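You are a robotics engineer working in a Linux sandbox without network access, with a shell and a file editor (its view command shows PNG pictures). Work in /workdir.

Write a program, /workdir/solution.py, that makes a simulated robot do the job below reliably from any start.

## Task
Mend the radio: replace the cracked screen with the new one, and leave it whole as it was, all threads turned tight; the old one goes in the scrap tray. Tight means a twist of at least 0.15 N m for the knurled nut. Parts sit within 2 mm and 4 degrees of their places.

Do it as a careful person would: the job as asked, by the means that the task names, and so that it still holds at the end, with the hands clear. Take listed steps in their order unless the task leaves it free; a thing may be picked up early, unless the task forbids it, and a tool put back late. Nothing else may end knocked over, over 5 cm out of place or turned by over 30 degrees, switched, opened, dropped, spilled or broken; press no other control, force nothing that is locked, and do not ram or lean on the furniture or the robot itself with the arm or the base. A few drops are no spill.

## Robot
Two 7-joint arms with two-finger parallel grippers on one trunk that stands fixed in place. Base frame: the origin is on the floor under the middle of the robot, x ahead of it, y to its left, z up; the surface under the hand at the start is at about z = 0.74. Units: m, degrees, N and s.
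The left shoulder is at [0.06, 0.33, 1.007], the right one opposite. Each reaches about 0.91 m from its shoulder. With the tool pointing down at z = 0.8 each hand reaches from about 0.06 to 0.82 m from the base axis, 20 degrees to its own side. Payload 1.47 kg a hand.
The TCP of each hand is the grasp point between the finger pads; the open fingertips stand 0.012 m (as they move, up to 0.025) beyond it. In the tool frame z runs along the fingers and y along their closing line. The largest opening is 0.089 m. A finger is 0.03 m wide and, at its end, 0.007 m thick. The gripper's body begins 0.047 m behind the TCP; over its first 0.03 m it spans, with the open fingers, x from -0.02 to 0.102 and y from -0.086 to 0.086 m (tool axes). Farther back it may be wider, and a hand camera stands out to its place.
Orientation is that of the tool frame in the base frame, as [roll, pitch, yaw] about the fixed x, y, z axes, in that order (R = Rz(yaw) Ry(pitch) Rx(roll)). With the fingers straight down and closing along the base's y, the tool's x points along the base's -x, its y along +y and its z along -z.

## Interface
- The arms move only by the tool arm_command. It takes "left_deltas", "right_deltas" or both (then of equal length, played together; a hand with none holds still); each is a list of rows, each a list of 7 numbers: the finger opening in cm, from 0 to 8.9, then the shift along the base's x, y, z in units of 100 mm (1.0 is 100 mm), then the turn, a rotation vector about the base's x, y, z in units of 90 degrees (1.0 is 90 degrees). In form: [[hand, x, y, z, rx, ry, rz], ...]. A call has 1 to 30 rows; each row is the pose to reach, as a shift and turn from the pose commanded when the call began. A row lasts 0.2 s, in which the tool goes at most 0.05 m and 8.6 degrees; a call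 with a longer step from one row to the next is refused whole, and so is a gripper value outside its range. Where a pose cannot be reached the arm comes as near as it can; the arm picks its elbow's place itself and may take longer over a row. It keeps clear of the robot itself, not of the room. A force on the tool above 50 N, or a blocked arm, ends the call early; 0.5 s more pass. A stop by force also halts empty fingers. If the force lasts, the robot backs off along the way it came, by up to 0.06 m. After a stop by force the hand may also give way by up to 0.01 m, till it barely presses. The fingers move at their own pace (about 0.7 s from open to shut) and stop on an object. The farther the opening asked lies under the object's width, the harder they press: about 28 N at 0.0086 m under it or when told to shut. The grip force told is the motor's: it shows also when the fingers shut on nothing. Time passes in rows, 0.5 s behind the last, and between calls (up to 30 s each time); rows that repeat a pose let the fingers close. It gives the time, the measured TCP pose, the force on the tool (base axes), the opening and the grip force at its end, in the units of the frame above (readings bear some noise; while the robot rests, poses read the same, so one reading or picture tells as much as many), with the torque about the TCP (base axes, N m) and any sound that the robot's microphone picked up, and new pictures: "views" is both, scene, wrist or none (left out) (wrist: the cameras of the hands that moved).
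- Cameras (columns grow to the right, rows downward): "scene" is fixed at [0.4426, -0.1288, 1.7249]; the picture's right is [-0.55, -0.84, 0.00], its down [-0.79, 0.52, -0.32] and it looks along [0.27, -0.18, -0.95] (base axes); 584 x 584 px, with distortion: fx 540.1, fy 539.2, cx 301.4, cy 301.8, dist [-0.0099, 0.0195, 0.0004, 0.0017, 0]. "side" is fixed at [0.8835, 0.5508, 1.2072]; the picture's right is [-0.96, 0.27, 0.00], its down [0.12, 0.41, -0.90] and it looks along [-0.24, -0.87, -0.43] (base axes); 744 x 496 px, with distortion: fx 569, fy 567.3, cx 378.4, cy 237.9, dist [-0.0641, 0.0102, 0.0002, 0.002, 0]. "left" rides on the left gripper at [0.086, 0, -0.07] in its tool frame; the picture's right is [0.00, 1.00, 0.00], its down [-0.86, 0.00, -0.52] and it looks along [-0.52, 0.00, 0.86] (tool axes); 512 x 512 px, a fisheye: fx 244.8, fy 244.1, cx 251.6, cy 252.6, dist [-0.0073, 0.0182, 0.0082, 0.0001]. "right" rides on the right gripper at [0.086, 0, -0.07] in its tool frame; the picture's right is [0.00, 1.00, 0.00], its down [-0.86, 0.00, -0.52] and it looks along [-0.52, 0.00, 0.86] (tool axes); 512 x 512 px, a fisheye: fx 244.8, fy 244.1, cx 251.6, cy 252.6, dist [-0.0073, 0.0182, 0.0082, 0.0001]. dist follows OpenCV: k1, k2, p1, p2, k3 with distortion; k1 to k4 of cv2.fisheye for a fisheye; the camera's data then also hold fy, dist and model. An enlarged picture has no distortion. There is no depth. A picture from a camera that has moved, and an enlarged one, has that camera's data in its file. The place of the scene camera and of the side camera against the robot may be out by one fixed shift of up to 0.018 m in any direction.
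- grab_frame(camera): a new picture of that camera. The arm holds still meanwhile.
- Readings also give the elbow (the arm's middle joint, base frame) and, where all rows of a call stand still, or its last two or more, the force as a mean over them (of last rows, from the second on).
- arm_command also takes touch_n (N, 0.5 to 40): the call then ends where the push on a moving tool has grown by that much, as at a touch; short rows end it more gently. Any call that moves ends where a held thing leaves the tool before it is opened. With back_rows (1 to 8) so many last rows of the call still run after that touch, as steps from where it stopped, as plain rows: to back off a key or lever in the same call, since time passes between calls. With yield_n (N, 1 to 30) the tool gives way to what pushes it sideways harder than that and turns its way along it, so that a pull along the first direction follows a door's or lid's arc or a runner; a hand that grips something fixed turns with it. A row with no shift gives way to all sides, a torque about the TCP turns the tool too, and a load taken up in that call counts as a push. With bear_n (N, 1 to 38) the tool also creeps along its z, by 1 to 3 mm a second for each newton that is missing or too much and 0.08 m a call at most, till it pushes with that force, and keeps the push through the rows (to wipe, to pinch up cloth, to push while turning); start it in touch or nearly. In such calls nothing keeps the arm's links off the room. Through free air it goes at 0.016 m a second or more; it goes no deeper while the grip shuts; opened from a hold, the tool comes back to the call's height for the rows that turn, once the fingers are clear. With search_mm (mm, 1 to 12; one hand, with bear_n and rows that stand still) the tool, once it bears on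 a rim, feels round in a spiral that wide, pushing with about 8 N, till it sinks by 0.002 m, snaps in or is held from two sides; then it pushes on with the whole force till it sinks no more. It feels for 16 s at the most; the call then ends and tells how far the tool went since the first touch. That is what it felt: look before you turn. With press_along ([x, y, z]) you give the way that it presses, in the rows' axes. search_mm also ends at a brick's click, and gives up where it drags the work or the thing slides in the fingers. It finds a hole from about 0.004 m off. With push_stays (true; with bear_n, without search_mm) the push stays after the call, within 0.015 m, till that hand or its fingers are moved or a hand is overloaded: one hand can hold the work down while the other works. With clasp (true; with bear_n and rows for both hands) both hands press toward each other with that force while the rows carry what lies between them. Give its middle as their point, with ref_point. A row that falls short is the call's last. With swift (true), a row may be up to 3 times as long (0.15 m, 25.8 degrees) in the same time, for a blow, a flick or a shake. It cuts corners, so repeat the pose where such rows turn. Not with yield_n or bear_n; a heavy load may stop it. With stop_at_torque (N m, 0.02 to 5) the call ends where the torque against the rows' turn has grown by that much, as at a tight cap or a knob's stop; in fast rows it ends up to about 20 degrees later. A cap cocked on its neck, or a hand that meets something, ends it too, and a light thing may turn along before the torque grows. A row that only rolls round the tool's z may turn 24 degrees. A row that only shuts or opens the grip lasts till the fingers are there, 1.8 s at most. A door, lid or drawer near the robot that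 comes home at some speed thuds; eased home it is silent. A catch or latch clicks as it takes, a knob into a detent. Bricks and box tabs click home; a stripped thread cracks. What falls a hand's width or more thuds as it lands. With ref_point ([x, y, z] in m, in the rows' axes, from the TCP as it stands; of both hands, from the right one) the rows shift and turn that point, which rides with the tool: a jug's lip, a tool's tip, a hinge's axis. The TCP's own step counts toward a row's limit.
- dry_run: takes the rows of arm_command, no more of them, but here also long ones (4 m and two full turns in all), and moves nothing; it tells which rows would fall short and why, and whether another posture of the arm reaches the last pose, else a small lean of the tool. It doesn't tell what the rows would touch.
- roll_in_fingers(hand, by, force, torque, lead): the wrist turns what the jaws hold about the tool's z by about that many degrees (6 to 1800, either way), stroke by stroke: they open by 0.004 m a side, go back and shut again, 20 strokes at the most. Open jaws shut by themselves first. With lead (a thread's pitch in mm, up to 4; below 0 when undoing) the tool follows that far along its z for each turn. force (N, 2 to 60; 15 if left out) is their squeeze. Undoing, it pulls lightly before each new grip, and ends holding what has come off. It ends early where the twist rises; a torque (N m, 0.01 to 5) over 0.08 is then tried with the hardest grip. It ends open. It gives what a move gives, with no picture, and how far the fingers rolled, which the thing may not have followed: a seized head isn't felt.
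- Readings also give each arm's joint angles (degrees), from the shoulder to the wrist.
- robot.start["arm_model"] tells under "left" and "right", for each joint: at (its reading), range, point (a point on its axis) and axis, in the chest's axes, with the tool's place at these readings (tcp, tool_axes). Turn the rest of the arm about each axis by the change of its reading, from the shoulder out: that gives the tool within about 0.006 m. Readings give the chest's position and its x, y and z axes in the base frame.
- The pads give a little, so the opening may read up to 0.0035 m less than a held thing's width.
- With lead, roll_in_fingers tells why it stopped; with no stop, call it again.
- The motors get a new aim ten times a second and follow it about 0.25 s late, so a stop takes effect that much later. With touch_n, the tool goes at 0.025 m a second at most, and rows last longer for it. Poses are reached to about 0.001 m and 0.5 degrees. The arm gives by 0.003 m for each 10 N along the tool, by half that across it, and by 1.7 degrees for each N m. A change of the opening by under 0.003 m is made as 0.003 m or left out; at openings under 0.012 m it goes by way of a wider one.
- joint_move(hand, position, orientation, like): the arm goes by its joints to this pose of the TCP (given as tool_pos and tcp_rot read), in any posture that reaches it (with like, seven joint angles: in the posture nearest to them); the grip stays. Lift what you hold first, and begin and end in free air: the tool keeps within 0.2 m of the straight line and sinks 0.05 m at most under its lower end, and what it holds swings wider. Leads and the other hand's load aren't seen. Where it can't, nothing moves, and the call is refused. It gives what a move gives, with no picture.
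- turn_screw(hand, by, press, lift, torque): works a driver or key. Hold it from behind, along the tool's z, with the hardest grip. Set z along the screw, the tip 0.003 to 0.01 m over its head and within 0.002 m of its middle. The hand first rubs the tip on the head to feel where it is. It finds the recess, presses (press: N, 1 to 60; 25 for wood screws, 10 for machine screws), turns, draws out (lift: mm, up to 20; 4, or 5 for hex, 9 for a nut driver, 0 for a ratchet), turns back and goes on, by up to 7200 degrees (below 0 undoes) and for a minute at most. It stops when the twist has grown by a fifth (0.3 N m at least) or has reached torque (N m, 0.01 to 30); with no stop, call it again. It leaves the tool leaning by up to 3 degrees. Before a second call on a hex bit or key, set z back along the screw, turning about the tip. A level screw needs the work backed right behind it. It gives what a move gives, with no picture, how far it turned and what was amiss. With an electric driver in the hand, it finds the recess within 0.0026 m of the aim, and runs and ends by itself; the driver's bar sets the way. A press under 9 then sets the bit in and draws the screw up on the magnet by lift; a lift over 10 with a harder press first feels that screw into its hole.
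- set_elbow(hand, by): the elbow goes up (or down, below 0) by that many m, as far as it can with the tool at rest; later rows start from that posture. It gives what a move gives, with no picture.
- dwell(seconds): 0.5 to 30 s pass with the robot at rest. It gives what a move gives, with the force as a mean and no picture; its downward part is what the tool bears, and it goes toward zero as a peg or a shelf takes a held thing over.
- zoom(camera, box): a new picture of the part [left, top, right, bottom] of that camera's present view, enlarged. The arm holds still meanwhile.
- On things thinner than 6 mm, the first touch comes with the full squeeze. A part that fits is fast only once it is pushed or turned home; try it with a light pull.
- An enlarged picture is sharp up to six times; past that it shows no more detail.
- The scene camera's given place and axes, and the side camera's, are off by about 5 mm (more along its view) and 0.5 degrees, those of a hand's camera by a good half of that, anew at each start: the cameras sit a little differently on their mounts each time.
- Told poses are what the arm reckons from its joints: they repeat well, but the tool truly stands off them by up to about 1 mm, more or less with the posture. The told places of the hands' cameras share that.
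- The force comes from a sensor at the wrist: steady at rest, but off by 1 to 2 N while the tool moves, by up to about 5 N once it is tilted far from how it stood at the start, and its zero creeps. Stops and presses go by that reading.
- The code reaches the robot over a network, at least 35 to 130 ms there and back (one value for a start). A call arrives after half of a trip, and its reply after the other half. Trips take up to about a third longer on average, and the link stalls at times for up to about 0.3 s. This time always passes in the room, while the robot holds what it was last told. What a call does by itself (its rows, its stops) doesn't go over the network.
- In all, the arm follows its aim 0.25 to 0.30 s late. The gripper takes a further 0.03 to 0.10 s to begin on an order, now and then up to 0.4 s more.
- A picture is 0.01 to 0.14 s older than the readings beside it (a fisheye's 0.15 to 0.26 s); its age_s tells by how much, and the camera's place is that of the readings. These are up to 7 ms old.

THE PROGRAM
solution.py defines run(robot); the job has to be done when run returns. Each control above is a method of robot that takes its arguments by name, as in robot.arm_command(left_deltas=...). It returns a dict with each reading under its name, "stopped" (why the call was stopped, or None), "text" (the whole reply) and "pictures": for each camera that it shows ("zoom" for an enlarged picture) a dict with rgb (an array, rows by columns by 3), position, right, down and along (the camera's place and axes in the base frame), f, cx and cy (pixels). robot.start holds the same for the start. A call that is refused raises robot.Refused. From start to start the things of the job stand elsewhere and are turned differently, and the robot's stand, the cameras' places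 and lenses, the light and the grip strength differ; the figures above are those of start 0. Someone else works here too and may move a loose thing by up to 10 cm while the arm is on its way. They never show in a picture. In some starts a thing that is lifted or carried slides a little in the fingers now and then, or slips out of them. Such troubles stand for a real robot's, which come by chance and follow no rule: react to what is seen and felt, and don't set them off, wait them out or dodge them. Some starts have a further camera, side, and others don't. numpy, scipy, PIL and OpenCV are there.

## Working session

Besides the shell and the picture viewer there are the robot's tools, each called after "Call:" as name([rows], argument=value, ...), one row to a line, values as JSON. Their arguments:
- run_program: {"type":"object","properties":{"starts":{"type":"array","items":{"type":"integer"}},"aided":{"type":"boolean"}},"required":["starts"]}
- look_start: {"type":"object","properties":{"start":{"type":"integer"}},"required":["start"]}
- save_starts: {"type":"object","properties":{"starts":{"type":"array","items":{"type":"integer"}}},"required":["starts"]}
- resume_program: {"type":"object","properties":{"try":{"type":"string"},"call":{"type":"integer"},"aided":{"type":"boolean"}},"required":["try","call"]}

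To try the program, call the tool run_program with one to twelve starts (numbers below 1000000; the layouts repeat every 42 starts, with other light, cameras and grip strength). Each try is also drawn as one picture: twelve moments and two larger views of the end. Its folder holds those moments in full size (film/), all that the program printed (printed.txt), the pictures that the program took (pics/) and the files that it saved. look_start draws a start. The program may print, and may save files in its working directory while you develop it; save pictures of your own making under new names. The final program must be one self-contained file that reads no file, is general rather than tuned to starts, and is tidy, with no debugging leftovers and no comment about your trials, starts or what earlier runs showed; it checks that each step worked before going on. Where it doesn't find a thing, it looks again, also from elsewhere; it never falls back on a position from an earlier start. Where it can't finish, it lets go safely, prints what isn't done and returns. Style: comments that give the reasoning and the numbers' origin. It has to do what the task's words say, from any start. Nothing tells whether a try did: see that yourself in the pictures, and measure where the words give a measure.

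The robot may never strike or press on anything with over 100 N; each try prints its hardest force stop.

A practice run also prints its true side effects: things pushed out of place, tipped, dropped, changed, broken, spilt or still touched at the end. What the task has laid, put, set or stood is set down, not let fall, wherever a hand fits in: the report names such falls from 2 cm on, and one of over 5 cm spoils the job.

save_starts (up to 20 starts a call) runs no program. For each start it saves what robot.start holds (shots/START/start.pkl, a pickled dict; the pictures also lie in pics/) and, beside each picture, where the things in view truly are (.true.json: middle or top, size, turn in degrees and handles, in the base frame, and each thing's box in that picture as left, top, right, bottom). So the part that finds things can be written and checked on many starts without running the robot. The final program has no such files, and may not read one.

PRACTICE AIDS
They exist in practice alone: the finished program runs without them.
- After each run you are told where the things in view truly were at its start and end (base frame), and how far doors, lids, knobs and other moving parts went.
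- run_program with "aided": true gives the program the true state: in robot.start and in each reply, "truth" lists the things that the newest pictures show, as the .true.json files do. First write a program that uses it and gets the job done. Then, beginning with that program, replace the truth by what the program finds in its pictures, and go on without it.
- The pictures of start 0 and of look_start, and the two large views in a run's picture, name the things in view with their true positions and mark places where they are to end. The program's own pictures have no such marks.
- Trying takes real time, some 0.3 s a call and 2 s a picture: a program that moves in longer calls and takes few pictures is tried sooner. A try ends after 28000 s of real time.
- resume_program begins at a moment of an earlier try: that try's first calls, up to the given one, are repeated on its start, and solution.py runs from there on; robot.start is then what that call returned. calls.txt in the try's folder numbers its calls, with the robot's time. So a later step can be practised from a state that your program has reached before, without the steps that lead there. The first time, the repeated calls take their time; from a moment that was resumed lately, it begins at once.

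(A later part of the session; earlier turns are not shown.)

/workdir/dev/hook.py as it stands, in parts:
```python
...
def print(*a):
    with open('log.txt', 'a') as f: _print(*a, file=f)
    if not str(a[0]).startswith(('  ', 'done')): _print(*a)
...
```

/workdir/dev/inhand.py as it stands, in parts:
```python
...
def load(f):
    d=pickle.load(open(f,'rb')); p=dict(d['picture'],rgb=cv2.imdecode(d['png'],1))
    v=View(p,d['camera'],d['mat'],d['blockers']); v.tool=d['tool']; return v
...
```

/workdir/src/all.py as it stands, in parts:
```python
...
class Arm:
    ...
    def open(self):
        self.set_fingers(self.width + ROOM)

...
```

```bash
cd /workdir && sed -n 1,380p src/c_job.py
```

```text
# ---------------------------------------------------------------- the things and how they are held

PITCH = 1 * MM
THREAD = 2100  # a nut runs for nearly six turns between its seat and the plain tip of its stud
STROKE = 300  # of the last joint's 350 degrees
TIGHT = 0.2  # N m: the 0.15 asked for, and a third more for the sensor's error
AREA = (0.6, -0.1), (0.4, 0.65)  # the middle and the half sizes of the table's part that is searched


class Thing:
    """`pose` is where it was last seen or put, and `spot` a place on the mat that is kept free for it."""

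    def __init__(self, name, shape):
        self.name, self.upright, self.shape = name, shape, shape
        self.pose = self.spot = None
        self.fitted = self.lost = False

    @property
    def tumbled(self):
        return self.shape is not self.upright

    def shapes(self):
        return [self.upright, *TUMBLED.get(self.upright, [])] if self.lost else [self.shape]

    def heights(self):
        return [TABLE]


class Part(Thing):
    """A part of the radio. All in mm: its `seat` there, how far over that it first meets its guides (`entry`), and
    how far over its underside the fingertips stay (`tips`)."""

    def __init__(self, name, shape, seat, entry, tips, fitted=True):
        super().__init__(name, shape)
        self.home, self.entry, self.tips, self.fitted = pose(*np.array(seat) * MM), entry * MM, tips * MM, fitted
        self.turned = 0  # how far a nut is undone

    @property
    def seat(self):
        return self.home @ pose(z=PITCH * np.clip(self.turned, 0, THREAD) / 360)

    @property
    def yaws(self):
        """The camera's directions in the grasps that leave room for the fingers in the radio."""
        return (0, 180) if self.shape.period else range(0, 360, 30)

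    def heights(self):
        """Where its underside may be. After a fall, that is also on the loose plate, the radio or its sticks."""
        if self.lost:
            return sorted(TABLE + np.r_[np.array([0, 16, 26, 42, 56]) * MM, self.seat[2, 3]])
        return [TABLE + self.fitted * self.seat[2, 3]]

    def grasp(self, yaw, tilt):
        """The tool's pose in the part's axes; tilted fingers are raised, since one of their corners dips."""
        tips = max(self.tips, self.shape.size[2] - 30 * MM)
        return hand(0, 0, tips + 0.01 * np.sin(np.radians(tilt)), yaw, tilt) @ pose(z=-TIP)

    def width(self, grasp):
        return norm(grasp[:2, 1] * self.shape.size[:2])


class Plate(Part):
    """It is taken by its lug, which stands 4 mm off its middle."""
    yaws = 90, -90

    def grasp(self, yaw, tilt):
        return pose(y=4 * MM) @ super().grasp(yaw, tilt)

    def width(self, grasp):
        return norm(grasp[:2, 1] * (14, 22)) * MM


class Job:
    def __init__(self, robot):
        self.robot, readings = robot, dict(robot.start)
        self.arms = self.right, self.left = Arm(robot, readings, 'right'), Arm(robot, readings, 'left')
        self.parked = set()
        self.body, self.tray = Thing('radio', BODY), Thing('scrap tray', TRAY)
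        self.nuts = [Part(f'{side} nut', NUT, (x, -50, 42), 5, 4) for side, x in (('left', -64), ('right', 64))]
        self.plate = Plate('face plate', PLATE, (0, 0, 26), 13, 20)
        self.frame = Part('screen frame', FRAME, (0, -46, 26), 14, 3)
        self.old = Part('cracked screen', SCREEN, (0, -46, 21), 5, 8)
        self.new = Part('new screen', SCREEN, (0, -46, 21), 5, 8, fitted=False)
        self.parts = [*self.nuts, self.plate, self.frame, self.old, self.new]
        self.things = [self.body, self.tray, *self.parts]
        self.ground = grid(*AREA, TABLE, 5 * MM)
        self.mat = np.zeros(self.ground.shape[:2], bool)
        for view in (View(robot.start['pictures']['scene']), self.right.first_view, self.left.first_view):
            self.note_mat(view)

    # ------------------------------------------------------------ room to work

    def park(self, arm):
        """Takes the hand up and aside, out of the other's way and of the scene camera's view of the things."""
        if arm not in self.parked:
            place = 0.33, 0.45 * arm.sense, 1.05
            arm.go(hand(*place, arm.outward(pose(*place)) + np.clip(arm.sense * arm.wrist, -140, 140)))
            self.parked.add(arm)

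    def use(self, arm):
        self.park(self.left if arm is self.right else self.right)
        self.parked.discard(arm)
        return arm

    def note_mat(self, view):
        self.mat |= view.colours(self.ground) == 'mat'
        return view

    def away_from(self, T):
        return norm((self.ground - T[:3, 3])[..., :2], axis=-1)

    def free_spot(self, part, near, usable):
        """The place nearest to `near` with bare mat round it, of those that are usable.

        There must be room for the part and for the open fingers (5.5 cm). It should be 3 cm more, or 14 cm where the
        hand lies down to turn a part over: each cm less counts as 10 cm of way."""
        mat = cv2.medianBlur(self.mat.astype(np.uint8), 3)
        room = cv2.distanceTransform(np.pad(mat, 1), cv2.DIST_L2, 5)[1:-1, 1:-1] * 5 * MM
        for thing in self.things:
            for T in (None if thing.fitted else thing.pose, thing.spot):
                if thing is not part and T is not None:
                    room = np.minimum(room, self.away_from(T) - thing.shape.radius)
        least = max(part.shape.radius, 0.055)
        want = 0.14 if part.tumbled else least + 0.03
        cost, enough = self.away_from(near) + 10 * np.maximum(want - room, 0), room > least
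        for place in self.ground[enough][cost[enough].argsort()]:
            if usable(pose(*place)):
                return pose(*place)
        raise Trouble(f'there is no free place for the {part.name}')

    # ------------------------------------------------------------ finding things

    def twin_at(self, thing, T):
        """Whether T is the known place of the other nut or screen."""
        return any(other is not thing and other.upright is thing.upright and other.pose is not None
                   and distance(other.pose, T) < thing.shape.size[2] for other in self.parts)

    def sight(self, arm, thing, guess, half):
        """Fits the thing within `half` of the guess, in an enlarged picture from where the hand is.

        Returns the share of its edges that were found and its pose, and notes which way up it lies."""
        view = arm.view(thing.shape, guess, half)

        def ranked(fits):
            return sorted(((support, T, shape) for support, T, shape in fits if not self.twin_at(thing, T)
                           and not (thing is self.new and shape is SCREEN and cracked(view, T))),
                          key=lambda found: -found[0])

        def level_fits(heights):
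            return ranked((*recognise(view, shape, level(guess, z), half), shape)
                          for z, shape in product(heights, thing.shapes()))

        fits = level_fits(thing.heights()[:1])
        if thing.lost and not (fits and fits[0][0] > SURE):  # it is not on the mat, and may lean on something
            fits = ranked(fits + level_fits(thing.heights()[1:]))[:3]
            if fits and fits[0][0] < 0.95:  # the tilt of a small thing is unsure by up to 10 degrees from here
                fits = ranked((*fit_askew(view, shape, T, 10), shape) for _, T, shape in fits)
        support, T, thing.shape = fits[0] if fits else (0.0, None, thing.shape)
        return support, T

    def suggested(self, view, thing, centre, half):
        """Places in a wide picture that have the thing's colour and outline, and that pass a look from afar.

        The hand doesn't go near them before that, as some are drawings on the instruction sheet, which it could hit."""
        self.note_mat(view)
        roughs = [rough for z, shape in product(thing.heights()[::2], thing.shapes())
                  for rough in candidates(view, shape, z, centre, half, 4)]
        tried = []
        for score, rough in sorted(roughs, key=lambda found: -found[0]):
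            if score > 0.25 and not self.twin_at(thing, rough) and all(distance(rough, T) > 0.04 for T in tried):
                tried.append(rough)
                self.use(self.right).go(self.right.vantage(rough))
                support, T = self.sight(self.right, thing, rough, 0.04)
                if support > LIKELY:
                    yield T

    def guesses(self, thing):
        """Where the thing may be: where it was, within a good 10 cm of that, and then anywhere on the table."""
        arm = self.right
        if thing.pose is not None:
            last = level(thing.pose, np.median(thing.heights()))
            yield last
            self.use(arm).go(arm.vantage(last))
            yield from self.suggested(arm.view(), thing, last[:2, 3], (0.14, 0.14))
        for each in self.arms:
            self.park(each)
        yield from self.suggested(View(self.robot.grab_frame(camera='scene')['pictures']['scene']), thing, *AREA)
        for middle in product((0.7, 0.45), (-0.45, -0.1, 0.25)):
            self.use(arm).go(arm.vantage(pose(*middle, TABLE)))
            yield from self.suggested(arm.view(), thing, middle, (0.2, 0.22))

    def look(self, thing, T):
        """Looks closely at where the thing is thought to be. Returns its pose, or None if it isn't there.

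        A thing that shows over 1 cm off may be cut by the picture's edge, and is looked at again."""
        for _ in range(3):
            arm = next((arm for arm in self.arms if arm.viewpoint(thing.shape, T) is not None), None)
            if arm is None:
                break
            self.use(arm).go(arm.viewpoint(thing.shape, T))
            guess, (support, T) = T, self.sight(arm, thing, T, 0.03)
            if support < LIKELY / 2:
                break
            if distance(T, guess) < 0.01:
                return T if support > (SURE if thing in self.nuts else LIKELY) else None  # a nut has few edges
        return None

    def find(self, thing):
        for guess in self.guesses(thing):
            T = self.look(thing, guess)
            if T is not None:
                thing.pose = T
                return T
        thing.lost = thing in self.parts and not thing.fitted  # it may have been knocked over
        raise Trouble(f'the {thing.name} is nowhere to be seen')

    def radio_face(self):
        """What shows of the radio, and where that sits on its body."""
        return (self.plate, self.plate.seat) if self.plate.fitted else (self.body, np.eye(4))

    def place_radio(self, T):
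        self.body.pose = T
        for part in self.parts:
            if part.fitted:
                part.pose = T @ part.seat

    def find_radio(self):
        face, seat = self.radio_face()
        self.place_radio(self.find(face) @ inv(seat))

    def locate(self, part):
        if part.fitted:
            self.find_radio()
        else:
            self.find(part)

    def confirm(self, arm, thing):
        """The thing's pose measured once more, from where the hand hovers: someone may have moved it meanwhile."""
        view = arm.view(thing.shape, thing.pose)
        measure = partial(fit_askew, doubt=5) if thing.lost and not thing.tumbled else refit
        support, T = measure(view, thing.shape, thing.pose)
        if support < LIKELY:
            raise Trouble(f'the {thing.name} is not where it should be')
        return T

    def confirm_radio(self, arm):
        face, seat = self.radio_face()
        self.place_radio(self.confirm(arm, face) @ inv(seat))

    def calibrate(self):
        """Finds the radio, and from four pictures of it the true seat of the right hand's camera."""
        self.find_radio()
        arm, sightings, plate = self.use(self.right), [], level(self.plate.pose, *self.plate.heights())
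        outward = arm.outward(plate)
        for turn, back in ((-110, 0), (0, 0.06), (0, 0), (110, 0)):
            places = [moved(hand(*plate[:3, 3], outward + turn), apply(pose(yaw=outward), [-more, 0, 0.15]))
                      for more in back + np.arange(0, 0.2, 0.01)]
            arm.go(next(filter(arm.reaches, places), places[-1]))
            view = arm.view(PLATE, plate)
            _, rough = fit(view, PLATE, plate, UNTILTED, (8, 6, 4))
            support, seen = fit(view, PLATE, rough, (5, 5, 5, 1, 1, 1), NEAR)
            if support < LIKELY:
                raise Trouble('the radio is not where it should be')
            sightings.append((view.camera, seen))
            self.note_mat(arm.view())
        mount, misfit = camera_seat(sightings, plate[2, 3])
        if misfit > 5:
            raise Trouble('the pictures of the radio disagree')
        arm.mount = mount

    def survey(self):
        """Finds the other things, and keeps the nearest large place for the face plate before the nuts take it."""
        self.find(self.tray)
        self.find(self.new)
        turn = pose(yaw=yaw_of(self.body.pose))
        self.plate.spot = self.free_spot(self.plate, self.body.pose,
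                                         lambda T: bool(self.grasps(self.right, self.plate, [T @ turn], 0)))

    # ------------------------------------------------------------ taking and setting down

    @staticmethod
    def grasps(arm, part, places, most_tilt, turns=(0,)):
        """The grasps with which the arm reaches the part at all these places, the least tilted and turned first."""
        ahead = arm.outward(places[0]) - yaw_of(places[0])
        options = (part.grasp(yaw + turn, tilt) for tilt, turn in product(range(0, most_tilt + 1, 5), turns)
                   for yaw in sorted(part.yaws, key=lambda yaw: abs(wrap(yaw + turn - ahead))))
        return [grasp for grasp in options if all(arm.serves(grasp, T) for T in places)]

    def clashes(self, part, grasp):
        """How many points of other things the open hand would come down on, by over 3 mm, at a loose part."""
        if part.fitted:
            return 0
        tops = np.concatenate([apply(thing.pose, thing.shape.tops) for thing in self.things
                               if thing is not part and thing.pose is not None]) - 3 * MM * UP
        boxes = hand_boxes(part.pose @ grasp, part.width(grasp) + ROOM)
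        return sum((abs(apply(inv(T), tops) - (low + high) / 2) < (high - low) / 2).all(1).sum()
                   for T, low, high in boxes)

    def pick(self, arm, part, grasp):
        self.use(arm).open_for(part.width(grasp))
        arm.go(arm.above(part.pose @ grasp))

        # Distance is what a camera tells worst, so the part is taken where the line of sight meets its known height.
        seen = self.confirm(arm, part)
        ray, height = (seen - arm.camera)[:3, 3], max(part.pose[2, 3], TABLE) if part.lost else part.heights()[0]
        part.pose = moved(seen, ray * (height - seen[2, 3]) / ray[2])
        arm.go(arm.above(part.pose @ grasp))
        if not arm.lower(part.pose @ grasp, 5, 5 * MM):
            raise Trouble(f'something is in the way of the fingers at the {part.name}')
        arm.shut_on(part)
        arm.hold(part)
        self.measure_hold(arm)

    def pick_anyhow(self, part):
        """Picks the part up with whichever hand and grasp clears the other things best. Returns that arm."""
        options = [(arm, grasp) for most_tilt, arm in product((20, 55), self.arms)
                   for grasp in self.grasps(arm, part, [part.pose], most_tilt, (0,) if part.fitted else (0, 90))]
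        if not options:
            raise Trouble(f'the {part.name} is out of reach')
        arm, grasp = min(options, key=lambda option: self.clashes(part, option[1]))
        self.pick(arm, part, grasp)
        return arm

    @staticmethod
    def measure_hold(arm):
        """Measures how the part lies in the fingers, since it may have slid. Returns whether that worked."""
        if arm.part.tumbled:  # those outlines are too rough to tell a tilt by
            return False
        shape, expected = arm.part.shape, arm.tool @ arm.held
        doubt = np.degrees(0.8 * MM / shape.radius)  # a fit is good for that much at the corners
        support, T = fit_askew(arm.view(shape, expected, past_part=False), shape, expected, doubt)
        if support > LIKELY:
            arm.held = inv(arm.tool) @ T
        return support > LIKELY

    def set_down(self, arm, T):
        part = arm.part
        arm.go(arm.above(T @ inv(arm.held)))
        sure = self.measure_hold(arm)
        tool = T @ inv(arm.held)
        arm.go(arm.above(tool))
        arm.feel_down(tool, 12 * MM, 2.5)
        part.spot = None
        if sure and arm.tool[2, 3] > tool[2, 3] + 10 * MM:  # more than it slides, and less than any thing's height
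            self.mat[self.away_from(T) < part.shape.radius] = False
            raise Trouble(f'the {part.name} met something on its way down')
        arm.let_go()
        part.pose, part.lost = T, not sure
        arm.move(arm.above(arm.aim), step=0.02)

    def set_aside(self, arm):
        part, grasp = arm.part, inv(arm.held)
        turn = pose(yaw=yaw_of(arm.tool @ arm.held))
        near = arm.tool if part.spot is None else part.spot
        self.set_down(arm, self.free_spot(part, near, lambda T: arm.serves(grasp, T @ turn)) @ turn)

    def relay(self, part, taker, near, wanted=lambda T: True):
        """Lays the part at a wanted place where `taker` gets it with an upright hand, as near to `near` as may be."""
        arm = self.pick_anyhow(part)
        grasp = inv(arm.held)

        def lying(T):
            T = T @ pose(yaw=taker.outward(T) - part.yaws[0])
            return min((T, T @ pose(yaw=180)), key=lambda P: abs(wrap(yaw_of(P @ grasp) - arm.outward(P))))

        def usable(T):
            return wanted(T) and arm.serves(grasp, lying(T)) and bool(self.grasps(taker, part, [lying(T)], 0))

        self.set_down(arm, lying(self.free_spot(part, near, usable)))
        self.find(part)

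    def turn_over(self, part):
        """Gives a tumbled part a quarter turn, or first lays it where the hand can do that.

        The fingers take it pointing 50 degrees ahead and set it down pointing 35 degrees back: that keeps the wrist
        over the radio's height and the camera 1 cm off the table. The part rocks the last 5 degrees by itself."""
        arm, (length, _, height) = self.right, part.shape.size
```

```bash
cd /workdir && sed -n '381,$p' src/c_job.py
```

```text
        def in_range(T):  # both tilts are reached from here
            return 0.45 < norm((T - arm.shoulder)[:2, 3]) < 0.53

        def off_course(yaw):
            return abs(wrap(yaw_of(part.pose) + yaw - arm.outward(part.pose)))

        spot, yaw = self.free_spot(part, part.pose, in_range), min(part.yaws, key=off_course)
        if distance(part.pose, spot) > 0.03 or off_course(yaw) > 20:
            self.relay(part, arm, spot, in_range)
            return
        # The fingers are 30 mm wide. So placed, one corner passes 2 mm over the mat at first, and the other one
        # meets the mat after the turn while the part is within 4 mm of it.
        grasp = pose(yaw=yaw) @ hand(length / 2 - 4.5 * MM, 0, max(13.5 * MM, height / 2), 0, 50) @ pose(z=-TIP)
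        self.pick(arm, part, grasp)
        self.set_down(arm, hand(*spot[:2, 3], TABLE + 8 * MM, arm.outward(spot), -35) @ pose(z=-TIP) @ arm.held)

    def in_tray(self, T):
        """Whether T lies over the tray's floor (124 x 94 mm), with room for half a small part round it."""
        return (abs(apply(inv(self.tray.pose), T[:3, 3])) < [0.052, 0.037, TRAY.size[2] / 2]).all()

    def rescue(self, part):
        """Finds a part that has fallen, and handles it till it shows upright on the mat or on its own stud."""
        if part in self.nuts:  # on its stud it may be fast already, and would take the radio along
            self.find_radio()
        for _ in range(8):  # three quarter turns at most, and the part may have to be laid anew for each
            T = self.find(part)
            if part.tumbled:
                self.turn_over(part)
                continue
            on_mat = T[2, 3] < TABLE + 2.5 * MM and lean(T, np.eye(4)) < 5 and not self.in_tray(T)
            on_stud = part in self.nuts and self.plate.fitted and distance(T, self.body.pose @ part.seat) < 4 * MM
            if on_mat or on_stud:
                part.fitted, part.lost = on_stud, False
                return
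            self.set_aside(self.pick_anyhow(part))
            part.lost = True
        raise Trouble(f'the {part.name} does not come to lie upright')

    def free_hands(self):
        for arm in self.arms:
            if arm.part:
                self.set_aside(arm)
            elif arm.opening == 0:
                arm.open()

    def recover(self):
        """Brings about the state that every step begins from: empty hands, and each part in its seat or on the mat."""
        self.free_hands()
        for part in self.parts:
            if part.lost:
                self.rescue(part)

    # ------------------------------------------------------------ the nuts

    def on_nut(self, nut, yaw):
        return self.body.pose @ nut.seat @ nut.grasp(yaw - yaw_of(self.body.pose), 0)

    def grip_nut(self, nut, wrist):
        """Takes a nut on its stud, with the last joint wound to this angle so that a whole stroke is free."""
        self.find_radio()
        arm = self.use(self.right)
        arm.open_for(NUT.size[0])
        arm.go(arm.above(self.on_nut(nut, arm.outward(nut.pose))))
        arm.wind(wrist)
        self.confirm_radio(arm)
        tool = self.on_nut(nut, yaw_of(arm.aim))
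        arm.go(arm.above(tool))
        if not arm.lower(tool, 5, 5 * MM):
            raise Trouble(f'something is in the way of the fingers at the {nut.name}')
        arm.shut_on(nut)
        return arm

    def regrip(self, arm, nut, degrees):
        """Rolls back for another stroke, and follows the nut along its thread."""
        arm.open()
        arm.roll(degrees)
        arm.move(self.on_nut(nut, yaw_of(arm.aim)))
        arm.shut_on(nut)

    @staticmethod
    def lift_nut(arm, nut):
        nut.turned, nut.pose = THREAD, arm.tool @ inv(nut.grasp(0, 0))
        arm.hold(nut)
        arm.wind(0)

    def unscrew(self, nut):
        if not nut.fitted:
            return
        arm = self.grip_nut(nut, 140)
        for _ in range(2 * THREAD // STROKE):
            arm.roll(STROKE)
            nut.turned += STROKE
            if nut.turned >= THREAD and not arm.tug():
                self.lift_nut(arm, nut)
                self.set_aside(arm)
                return
            self.regrip(arm, nut, -STROKE)
        raise Trouble(f'the {nut.name} does not come off')

    def catch_thread(self, arm, nut):
        """The first stroke, under a light push since the shutting fingers lift a loose nut by up to 2 mm."""
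        arm.lower(moved(arm.aim, -4 * MM * UP), 3, 2 * MM)
        arm.rise(-MM)
        arm.roll(-STROKE)
        if not arm.tug():
            self.lift_nut(arm, nut)
            raise Trouble(f'the {nut.name} did not catch its thread')
        nut.turned = THREAD - STROKE
        self.regrip(arm, nut, STROKE)

    def screw_on(self, nut):
        """Runs the nut down till the twist rises, then goes on in small steps and reads the twist at rest each time."""
        self.install(nut)
        arm = self.grip_nut(nut, -140)
        if nut.turned >= THREAD:
            self.catch_thread(arm, nut)
        room, firm, feel = STROKE, 0, 0
        while firm < 2:
            if nut.turned < -3 * STROKE:
                nut.turned = 0
                raise Trouble(f'the {nut.name} does not come tight')
            if room < 6:
                self.regrip(arm, nut, STROKE - room)
                room = STROKE
            before = yaw_of(arm.aim)
            if feel:  # a stop comes late and lets the twist off; 8 steps take that up again, or show it was false
                arm.roll(-6)
                twist = arm.read('moment')[2] - arm.idle_twist
                firm += twist >= TIGHT
                feel = 8 if twist > TIGHT / 2 else feel - 1
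            elif arm.roll(-room, 23.9 if nut.turned > 3 * STROKE else 12, stop_at_torque=TIGHT):
                feel = 8
            turn = (before - yaw_of(arm.aim) + 20) % 360 - 20
            room, nut.turned = room - turn, nut.turned - turn
        arm.open()
        if nut.turned > 3 * STROKE:  # the thread may catch up to a turn early or late, but no more
            self.unscrew(nut)
            raise Trouble(f'the {nut.name} jammed on its way down')

    # ------------------------------------------------------------ the other parts

    def remove(self, part):
        if part.fitted:
            self.find_radio()
            self.set_aside(self.pick_anyhow(part))

    def bin_place(self, arm, grasp):
        """How the screen is to lie on the tray's floor, 4 mm up, so that the hand points straight out from its arm."""
        return pose(*self.tray.pose[:2, 3], TABLE + 4 * MM, arm.outward(self.tray.pose) - yaw_of(grasp))

    def bin_grasp(self, arm):
        """A grasp that gets the cracked screen into the tray, or None. In the radio there is no room to tilt."""
        screen = self.old
        options = [grasp for grasp in self.grasps(arm, screen, [screen.pose], 0 if screen.fitted else 55)
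                   if arm.serves(grasp, self.bin_place(arm, grasp))]
        return min(options, key=partial(self.clashes, screen), default=None)

    def scrap(self):
        screen, tray = self.old, self.tray
        self.find(tray)
        self.locate(screen)
        if self.in_tray(screen.pose):
            return
        # The right hand gets 0.72 m out with little tilt; beyond that the nearer arm carries it.
        arm = min(self.arms, key=lambda arm: max(distance(arm.shoulder, tray.pose), 0.72))
        if self.bin_grasp(arm) is None or screen.fitted and arm is self.left:
            self.relay(screen, arm, tray.pose)
        grasp = self.bin_grasp(arm)
        if grasp is None:
            raise Trouble('the scrap tray is out of reach')
        self.pick(arm, screen, grasp)
        arm.go(arm.above(self.bin_place(arm, inv(arm.held)) @ inv(arm.held)))
        tray.pose = self.confirm(arm, tray)
        self.set_down(arm, self.bin_place(arm, inv(arm.held)))
        if not self.in_tray(self.find(screen)):
            raise Trouble('the cracked screen does not show in the tray')
        screen.lost = False

    def fitting_grasp(self, part):
        """A clear grasp for the right hand and the part's place in the radio's axes, turned least; or None.

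        The hand stays upright so as to clear the sticks; only the plate's high lug allows some tilt."""
        places = [part.seat @ pose(yaw=yaw) for yaw in range(0, 360, part.shape.period or 30)]
        places.sort(key=lambda place: angle(self.body.pose @ place, part.pose))
        for place in places:
            for grasp in self.grasps(self.right, part, [part.pose, self.body.pose @ place], 15 * (part is self.plate)):
                if not self.clashes(part, grasp):
                    return grasp, place
        return None

    def install(self, part):
        if part.fitted:
            return
        arm = self.right
        self.find_radio()
        self.find(part)
        if self.fitting_grasp(part) is None:
            self.relay(part, arm, self.body.pose)
        choice = self.fitting_grasp(part)
        if choice is None:
            raise Trouble(f'the hand cannot take the {part.name} to its seat')
        grasp, place = choice
        self.pick(arm, part, grasp)

        # The seats leave about 0.5 mm of play, which is also the arm's scatter: after a miss, it tries all round.
        for shift in [STILL, *(apply(arm.tool @ pose(yaw=yaw), [MM, 0, 0]) - arm.tool[:3, 3]
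                               for yaw in (180, 0, 120, -120, 60, -60))]:
            if self.insert(arm, place, shift):
                break
        else:
            raise Trouble(f'the {part.name} does not go into its seat')
        arm.let_go()

        # Till it has been seen in its seat, it counts as fallen.
        part.pose, part.lost = self.body.pose @ place, True
        arm.move(arm.above(arm.aim), step=0.02)
        seen = self.confirm(arm, part)
        if distance(seen, part.pose) > 3 * MM or lean(seen, part.pose) > (10 if part in self.nuts else 4):
            raise Trouble(f'the {part.name} does not sit in its seat')
        part.fitted, part.lost = True, False

    def insert(self, arm, place, shift):
        """Measures the radio and the held part, and lowers that into its place. Returns whether it went home."""
        part = arm.part
        hover = arm.above(self.body.pose @ place @ inv(arm.held))
        arm.go(hover @ pose(-0.1 * (part is self.plate)))  # the plate would hide the radio
        self.confirm_radio(arm)
        seat = moved(self.body.pose @ place, shift)
        arm.go(arm.above(seat @ inv(arm.held)))
        if not self.measure_hold(arm):
            raise Trouble(f'the {part.name} cannot be made out in the fingers')
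        tool = seat @ inv(arm.held)
        arm.go(arm.above(tool))
        arm.feel_down(tool, part.entry + 4 * MM, 3)

        # A chamfer feels like a rim at first, but gives way to a push: 4 mm of the arm's give make about 6 N.
        last, left = np.inf, (arm.tool - tool)[2, 3]
        while 2 * MM < left < min(last - MM, part.entry + 3 * MM):
            arm.move(moved(tool, UP * max(left - 4 * MM, 0)), step=MM, rest=2)
            last, left = left, (arm.tool - tool)[2, 3]
        if left <= 2 * MM:
            return True
        arm.move(moved(arm.aim, UP * (arm.tool - arm.aim)[2, 3]))
        return part in self.nuts and arm.tug()  # one that has slid down in the fingers is home sooner

    # ------------------------------------------------------------ the whole job

    def steps(self):
        yield 'find the radio', self.calibrate
        yield 'find the scrap tray and the new screen', self.survey
        for nut in self.nuts:
            yield f'unscrew the {nut.name}', partial(self.unscrew, nut)
        for part in (self.plate, self.frame):
            yield f'take out the {part.name}', partial(self.remove, part)
        yield 'put the cracked screen in the scrap tray', self.scrap
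        for part in (self.new, self.frame, self.plate):
            yield f'fit the {part.name}', partial(self.install, part)
        for nut in self.nuts:
            yield f'screw the {nut.name} on tight', partial(self.screw_on, nut)
        yield 'see that the cracked screen still lies in the tray', self.scrap

    def attempt(self, name, *actions):
        """Does the actions in turn, and begins again after trouble, up to six times. Returns whether they got done."""
        for _ in range(6):
            try:
                for action in actions:
                    action()
                return True
            except (Trouble, self.robot.Refused) as trouble:
                print(f'{name}: {trouble}')
        return False

    def withdraw(self, arm):
        """Parks the arm. What it could not set aside, it first lowers onto whatever is under it."""
        if arm.part:
            arm.lower(moved(arm.aim, UP * (TABLE - arm.aim[2, 3])), 3, 2 * MM)
            arm.let_go()
        self.park(arm)


def run(robot):
    job = Job(robot)
    steps = list(job.steps())
    while steps and job.attempt(steps[0][0], job.recover, steps[0][1]):
        print(f'done: {steps.pop(0)[0]}')
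    job.attempt('free the hands', job.free_hands)
    for arm in job.arms:
        job.attempt(f'take the {arm.side} hand away', partial(job.withdraw, arm))
    print('not done: ' + '; '.join(name for name, _ in steps) if steps else 'the radio is mended')
```

```bash
cd /workdir && ls runs 2>/dev/null | tail -5; ls; cat lg.py; cat dev/hook.py
```

```text
032_start137
032_start138
032_start139
032_start140
032_start141
build.sh
dev
lg.py
mont.py
old
pics
runs
shots
solution.py
src
start0
tab.py
v
import sys,re,os
f,a,b=sys.argv[1],int(sys.argv[2]),int(sys.argv[3]); n=0
for l in open(f'runs/{f}/log.txt' if os.path.exists(f'runs/{f}/log.txt') else f'runs/{f}/printed.txt'):
    m=re.search(r'#(\d+)\]',l)
    if m: n=int(m.group(1))
    if a<=n<=b:
        l=re.sub(r'\s+',' ',l.strip()).replace('[ ','[').replace(' ]',']').replace('the commanded pose is now the measured one','').replace('(right hand)','').replace('-0. ','0 ').replace('. ',' ').replace('.]',']').replace("'",'').replace(', ',' ')
        print(l[:int(sys.argv[4]) if len(sys.argv)>4 else 260])


# ======== development hook
import time as _time, pickle as _pickle, traceback as _tb, sys as _sys, os as _os
np.set_printoptions(precision=2, suppress=True, linewidth=220)
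_S = dict(n=0, job=None, depth=0)
_NAMES = {id(v): k for k, v in list(globals().items()) if isinstance(v, Shape)}
_NAMES.update({id(t): _NAMES[id(k)] + ('_flip', '_edge')[i] for k, ts in TUMBLED.items() for i, t in enumerate(ts)})
_print = print
def print(*a):
    with open('log.txt', 'a') as f: _print(*a, file=f)
    if not str(a[0]).startswith(('  ', 'done')): _print(*a)
def _show(T): return 'None' if T is None else '(%.1f %.1f %.1f | %.1f %.1f %.1f)' % (*(T[:3, 3] * 1000), *Rotation.from_matrix(T[:3, :3]).as_euler('xyz', degrees=True))
def _log(*a): print('  [%6.1f #%d]' % (_S['job'].right.readings['clock'] if _S['job'] else 0, _S['n']), *a)
def _caller():
    f = _sys._getframe(2)
    while f.f_code.co_name.startswith(('<', 'best_of', '_')): f = f.f_back
    return f.f_code.co_name + '<' + f.f_back.f_code.co_name
def _draw(view, shape, P, q):
    if hasattr(view, 'number') and q >= getattr(view, 'best', -1):
        view.best = q
        im = (255 * np.clip(view.picture['rgb'] / 255 * 1.5, 0, 1) ** .8).astype(np.uint8)[..., ::-1].copy()
        pts, ac, fo, c, off = match_edges(view, shape, P, MM)
        for p, cc, o in zip(view.project(apply(P, pts)), c, off):
            cv2.circle(im, tuple(np.round(p * 8).astype(int)), 8, (0, 255, 0) if cc > CONTRAST and abs(o) < .6 * MM else (0, 0, 255), -1, cv2.LINE_AA, 3)
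        cv2.imwrite('f%04d.jpg' % view.number, im)
def _wrap(fn, tag):
    def g(view, shape, T, *a, **k):
        _S['depth'] += 1
        try: q, P = fn(view, shape, T, *a, **k)
        finally: _S['depth'] -= 1
        if not _S['depth']:
            _log(tag, _NAMES.get(id(shape)), _caller(), _show(P), 'd', _show(inv(T) @ P), 'q %.2f' % q, 'pic', getattr(view, 'number', '-'))
            _draw(view, shape, P, q)
        return q, P
    return g
fit, fit_askew, recognise, refit = _wrap(fit, 'fit'), _wrap(fit_askew, 'askew'), _wrap(recognise, 'recog'), _wrap(refit, 'fit')
_cand = candidates
def candidates(view, shape, z, centre, half, count):
    r = _cand(view, shape, z, centre, half, count)
    if not _S['depth']: _log('cand', _NAMES.get(id(shape)), ' '.join('%.2f(%d %d %d)' % (s, *T[:3, 3] * 1000) for s, T in r))
    return r
_view = Arm.view
def _v(self, *a, **k):
    v = _view(self, *a, **k); v.number = _S['n']
    _pickle.dump(dict(picture={k: x for k, x in v.picture.items() if k != 'rgb'}, png=cv2.imencode('.png', v.picture['rgb'])[1], camera=v.camera, mat=v.mat, blockers=v.blockers, tool=self.tool), open('v%04d.pkl' % v.number, 'wb'))
    return v
Arm.view = _v
class _Robot:
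    def __init__(s, r): s._r, s.start, s.Refused = r, r.start, r.Refused
    def __getattr__(s, name):
        def call(**k):
            _S['n'] += 1
            r = getattr(s._r, name)(**k)
            if name in ('arm_command', 'joint_move', 'roll_in_fingers'):
                h = k.get('hand') or ('left' if 'left_deltas' in k else 'right'); rows = k.get(h + '_deltas', [[0] * 7])
                opts = {a: b for a, b in k.items() if 'deltas' not in a}
                j = r[h + '_joint angles']
                print('    [%6.1f #%d]' % (r['clock'], _S['n']), h[0], _sys._getframe(2).f_code.co_name, len(rows), np.array(rows[-1]) * [1, 100, 100, 100, 90, 90, 90], opts or '', '->', np.array(r[h + '_tool_pos']) * 1000, r[h + '_tcp_rot'], 'F', r[h + '_ft_force'], 'Mz', r[h + '_moment'][2], 'w', r[h + '_grip_width'], 'g', r[h + '_gripper_force'], 'j', '%d %d %d %d' % (j[0], j[1], j[2], j[6]), '|', ' / '.join(r['text'].split('chest axes')[1].split('\n')[1:])[:330].replace("the force on the tool changed by as much as was asked; the commanded pose now lies on the row's line, as far along as the tool got", 'TOUCH'))
            return r
        return call
_init = Job.__init__
def _i(self, robot): _init(self, robot); _S['job'] = self
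Job.__init__ = _i
_cal = camera_seat
def camera_seat(s, z):
    m, r = _cal(s, z); _log('mount', _show(m), 'misfit %.1f' % r); return m, r
_spot = Job.free_spot
def _fs(self, part, near, usable):
    T = _spot(self, part, near, usable); _log('spot', part.name, _show(T))
    im = cv2.cvtColor(self.mat.astype(np.uint8) * 120, cv2.COLOR_GRAY2BGR)
    for t, P in [(t, P) for t in self.things for P in (t.pose, t.spot) if P is not None] + [(part, T)]:
        cv2.circle(im, tuple(np.round((P[1::-1, 3] - self.ground[0, 0, 1::-1]) / .005).astype(int)), int(t.shape.radius / .005), (0, 0, 255) if P is T else (0, 255, 255))
    cv2.imwrite('spot%04d.png' % _S['n'], im[::-1, ::-1])
    return T
Job.free_spot = _fs
_att = Job.attempt
def _a(self, name, *actions):
    _log('step', name)
    st = dict(name=name, mat=np.packbits(self.mat), things=[{k: v for k, v in vars(t).items() if k in ('pose', 'spot', 'fitted', 'lost', 'turned')} for t in self.things],
              arms=[dict(mount=a.mount, aim=a.aim, opening=a.opening, width=a.width, mat=a.first_view.mat) for a in self.arms], parked=[a.side for a in self.parked])
    _pickle.dump(st, open('state%04d.pkl' % _S['n'], 'wb'))
    return _att(self, name, *actions)
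Job.attempt = _a
_run = run
def run(robot):
    try: _run(_Robot(robot))
    except Exception: print(_tb.format_exc())
    print('END clock', _S['job'].right.readings['clock'], 'calls', _S['n'])
```

```bash
cd /workdir && grep -v '^  ' runs/032_start132/log.txt | cut -c1-200; grep -n 'step ' runs/032_start132/log.txt | cut -c1-120; ls shots | wc -l; ls shots/0 shots/0/pics; python - <<'E'
import json,glob,numpy as np,collections
d=collections.defaultdict(list)
for f in glob.glob('shots/*/pics/000_scene.true.json'):
    j=json.load(open(f))
    t=j if isinstance(j,list) else j.get('things',j)
    for x in t:
        p=x.get('middle') or x.get('top') or x.get('position')
        d[x['name']].append(p)
for k,v in d.items():
    v=np.array(v); print(k,len(v),v.min(0),v.max(0))
E
```

```text
done: find the radio
done: find the scrap tray and the new screen
done: unscrew the left nut
done: unscrew the right nut
DROP face plate carrying #157 (529.1 -229.9 815.8 | 0.0 0.0 -122.5)
take out the face plate: the face plate slipped out of the fingers
done: take out the face plate
done: take out the screen frame
done: put the cracked screen in the scrap tray
done: fit the new screen
DROP screen frame lifting #272 (394.9 -74.8 776.4 | 0.0 0.0 -121.7)
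fit the screen frame: the screen frame slipped out of the fingers
DROP screen frame carrying #292 (526.6 -144.9 817.2 | 0.0 0.0 -123.2)
fit the screen frame: the screen frame slipped out of the fingers
DROP screen frame carrying #368 (441.7 -9.7 816.2 | 0.0 0.0 142.9)
fit the screen frame: the screen frame slipped out of the fingers
fit the screen frame: the screen frame is not where it should be
done: fit the screen frame
fit the face plate: the face plate does not go into its seat
fit the face plate: the face plate does not go into its seat
done: fit the face plate
done: screw the left nut on tight
done: screw the right nut on tight
done: see that the cracked screen still lies in the tray
the radio is mended
END clock 1471.1 calls 817
1:  [   0.0 #0] step find the radio
23:  [  29.8 #19] step find the scrap tray and the new screen
38:  [  52.8 #31] step unscrew the left nut
99:  [ 157.1 #89] step unscrew the right nut
160:  [ 260.3 #147] step take out the face plate
208:  [ 315.9 #181] step take out the screen frame
228:  [ 343.2 #198] step put the cracked screen in the scrap tray
273:  [ 417.2 #240] step fit the new screen
297:  [ 449.7 #262] step fit the screen frame
1108:  [ 915.3 #472] step fit the face plate
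1304:  [1192.9 #662] step screw the left nut on tight
1380:  [1325.7 #736] step screw the right nut on tight
1457:  [1460.2 #811] step see that the cracked screen still lies in the tray
1464:  [1466.3 #816] step free the hands
1465:  [1466.3 #816] step take the right hand away
1467:  [1471.1 #817] step take the left hand away
46
shots/0:
pics
start.pkl

shots/0/pics:
000_left.json
000_left.png
000_left.true.json
000_right.json
000_right.png
000_right.true.json
000_scene.json
000_scene.png
000_scene.true.json
000_side.json
000_side.png
000_side.true.jsonTraceback (most recent call last):
  File "<stdin>", line 10, in <module>
    return umr_minimum(a, axis, None, out, keepdims, initial, where)
TypeError: '<=' not supported between instances of 'NoneType' and 'NoneType'
```

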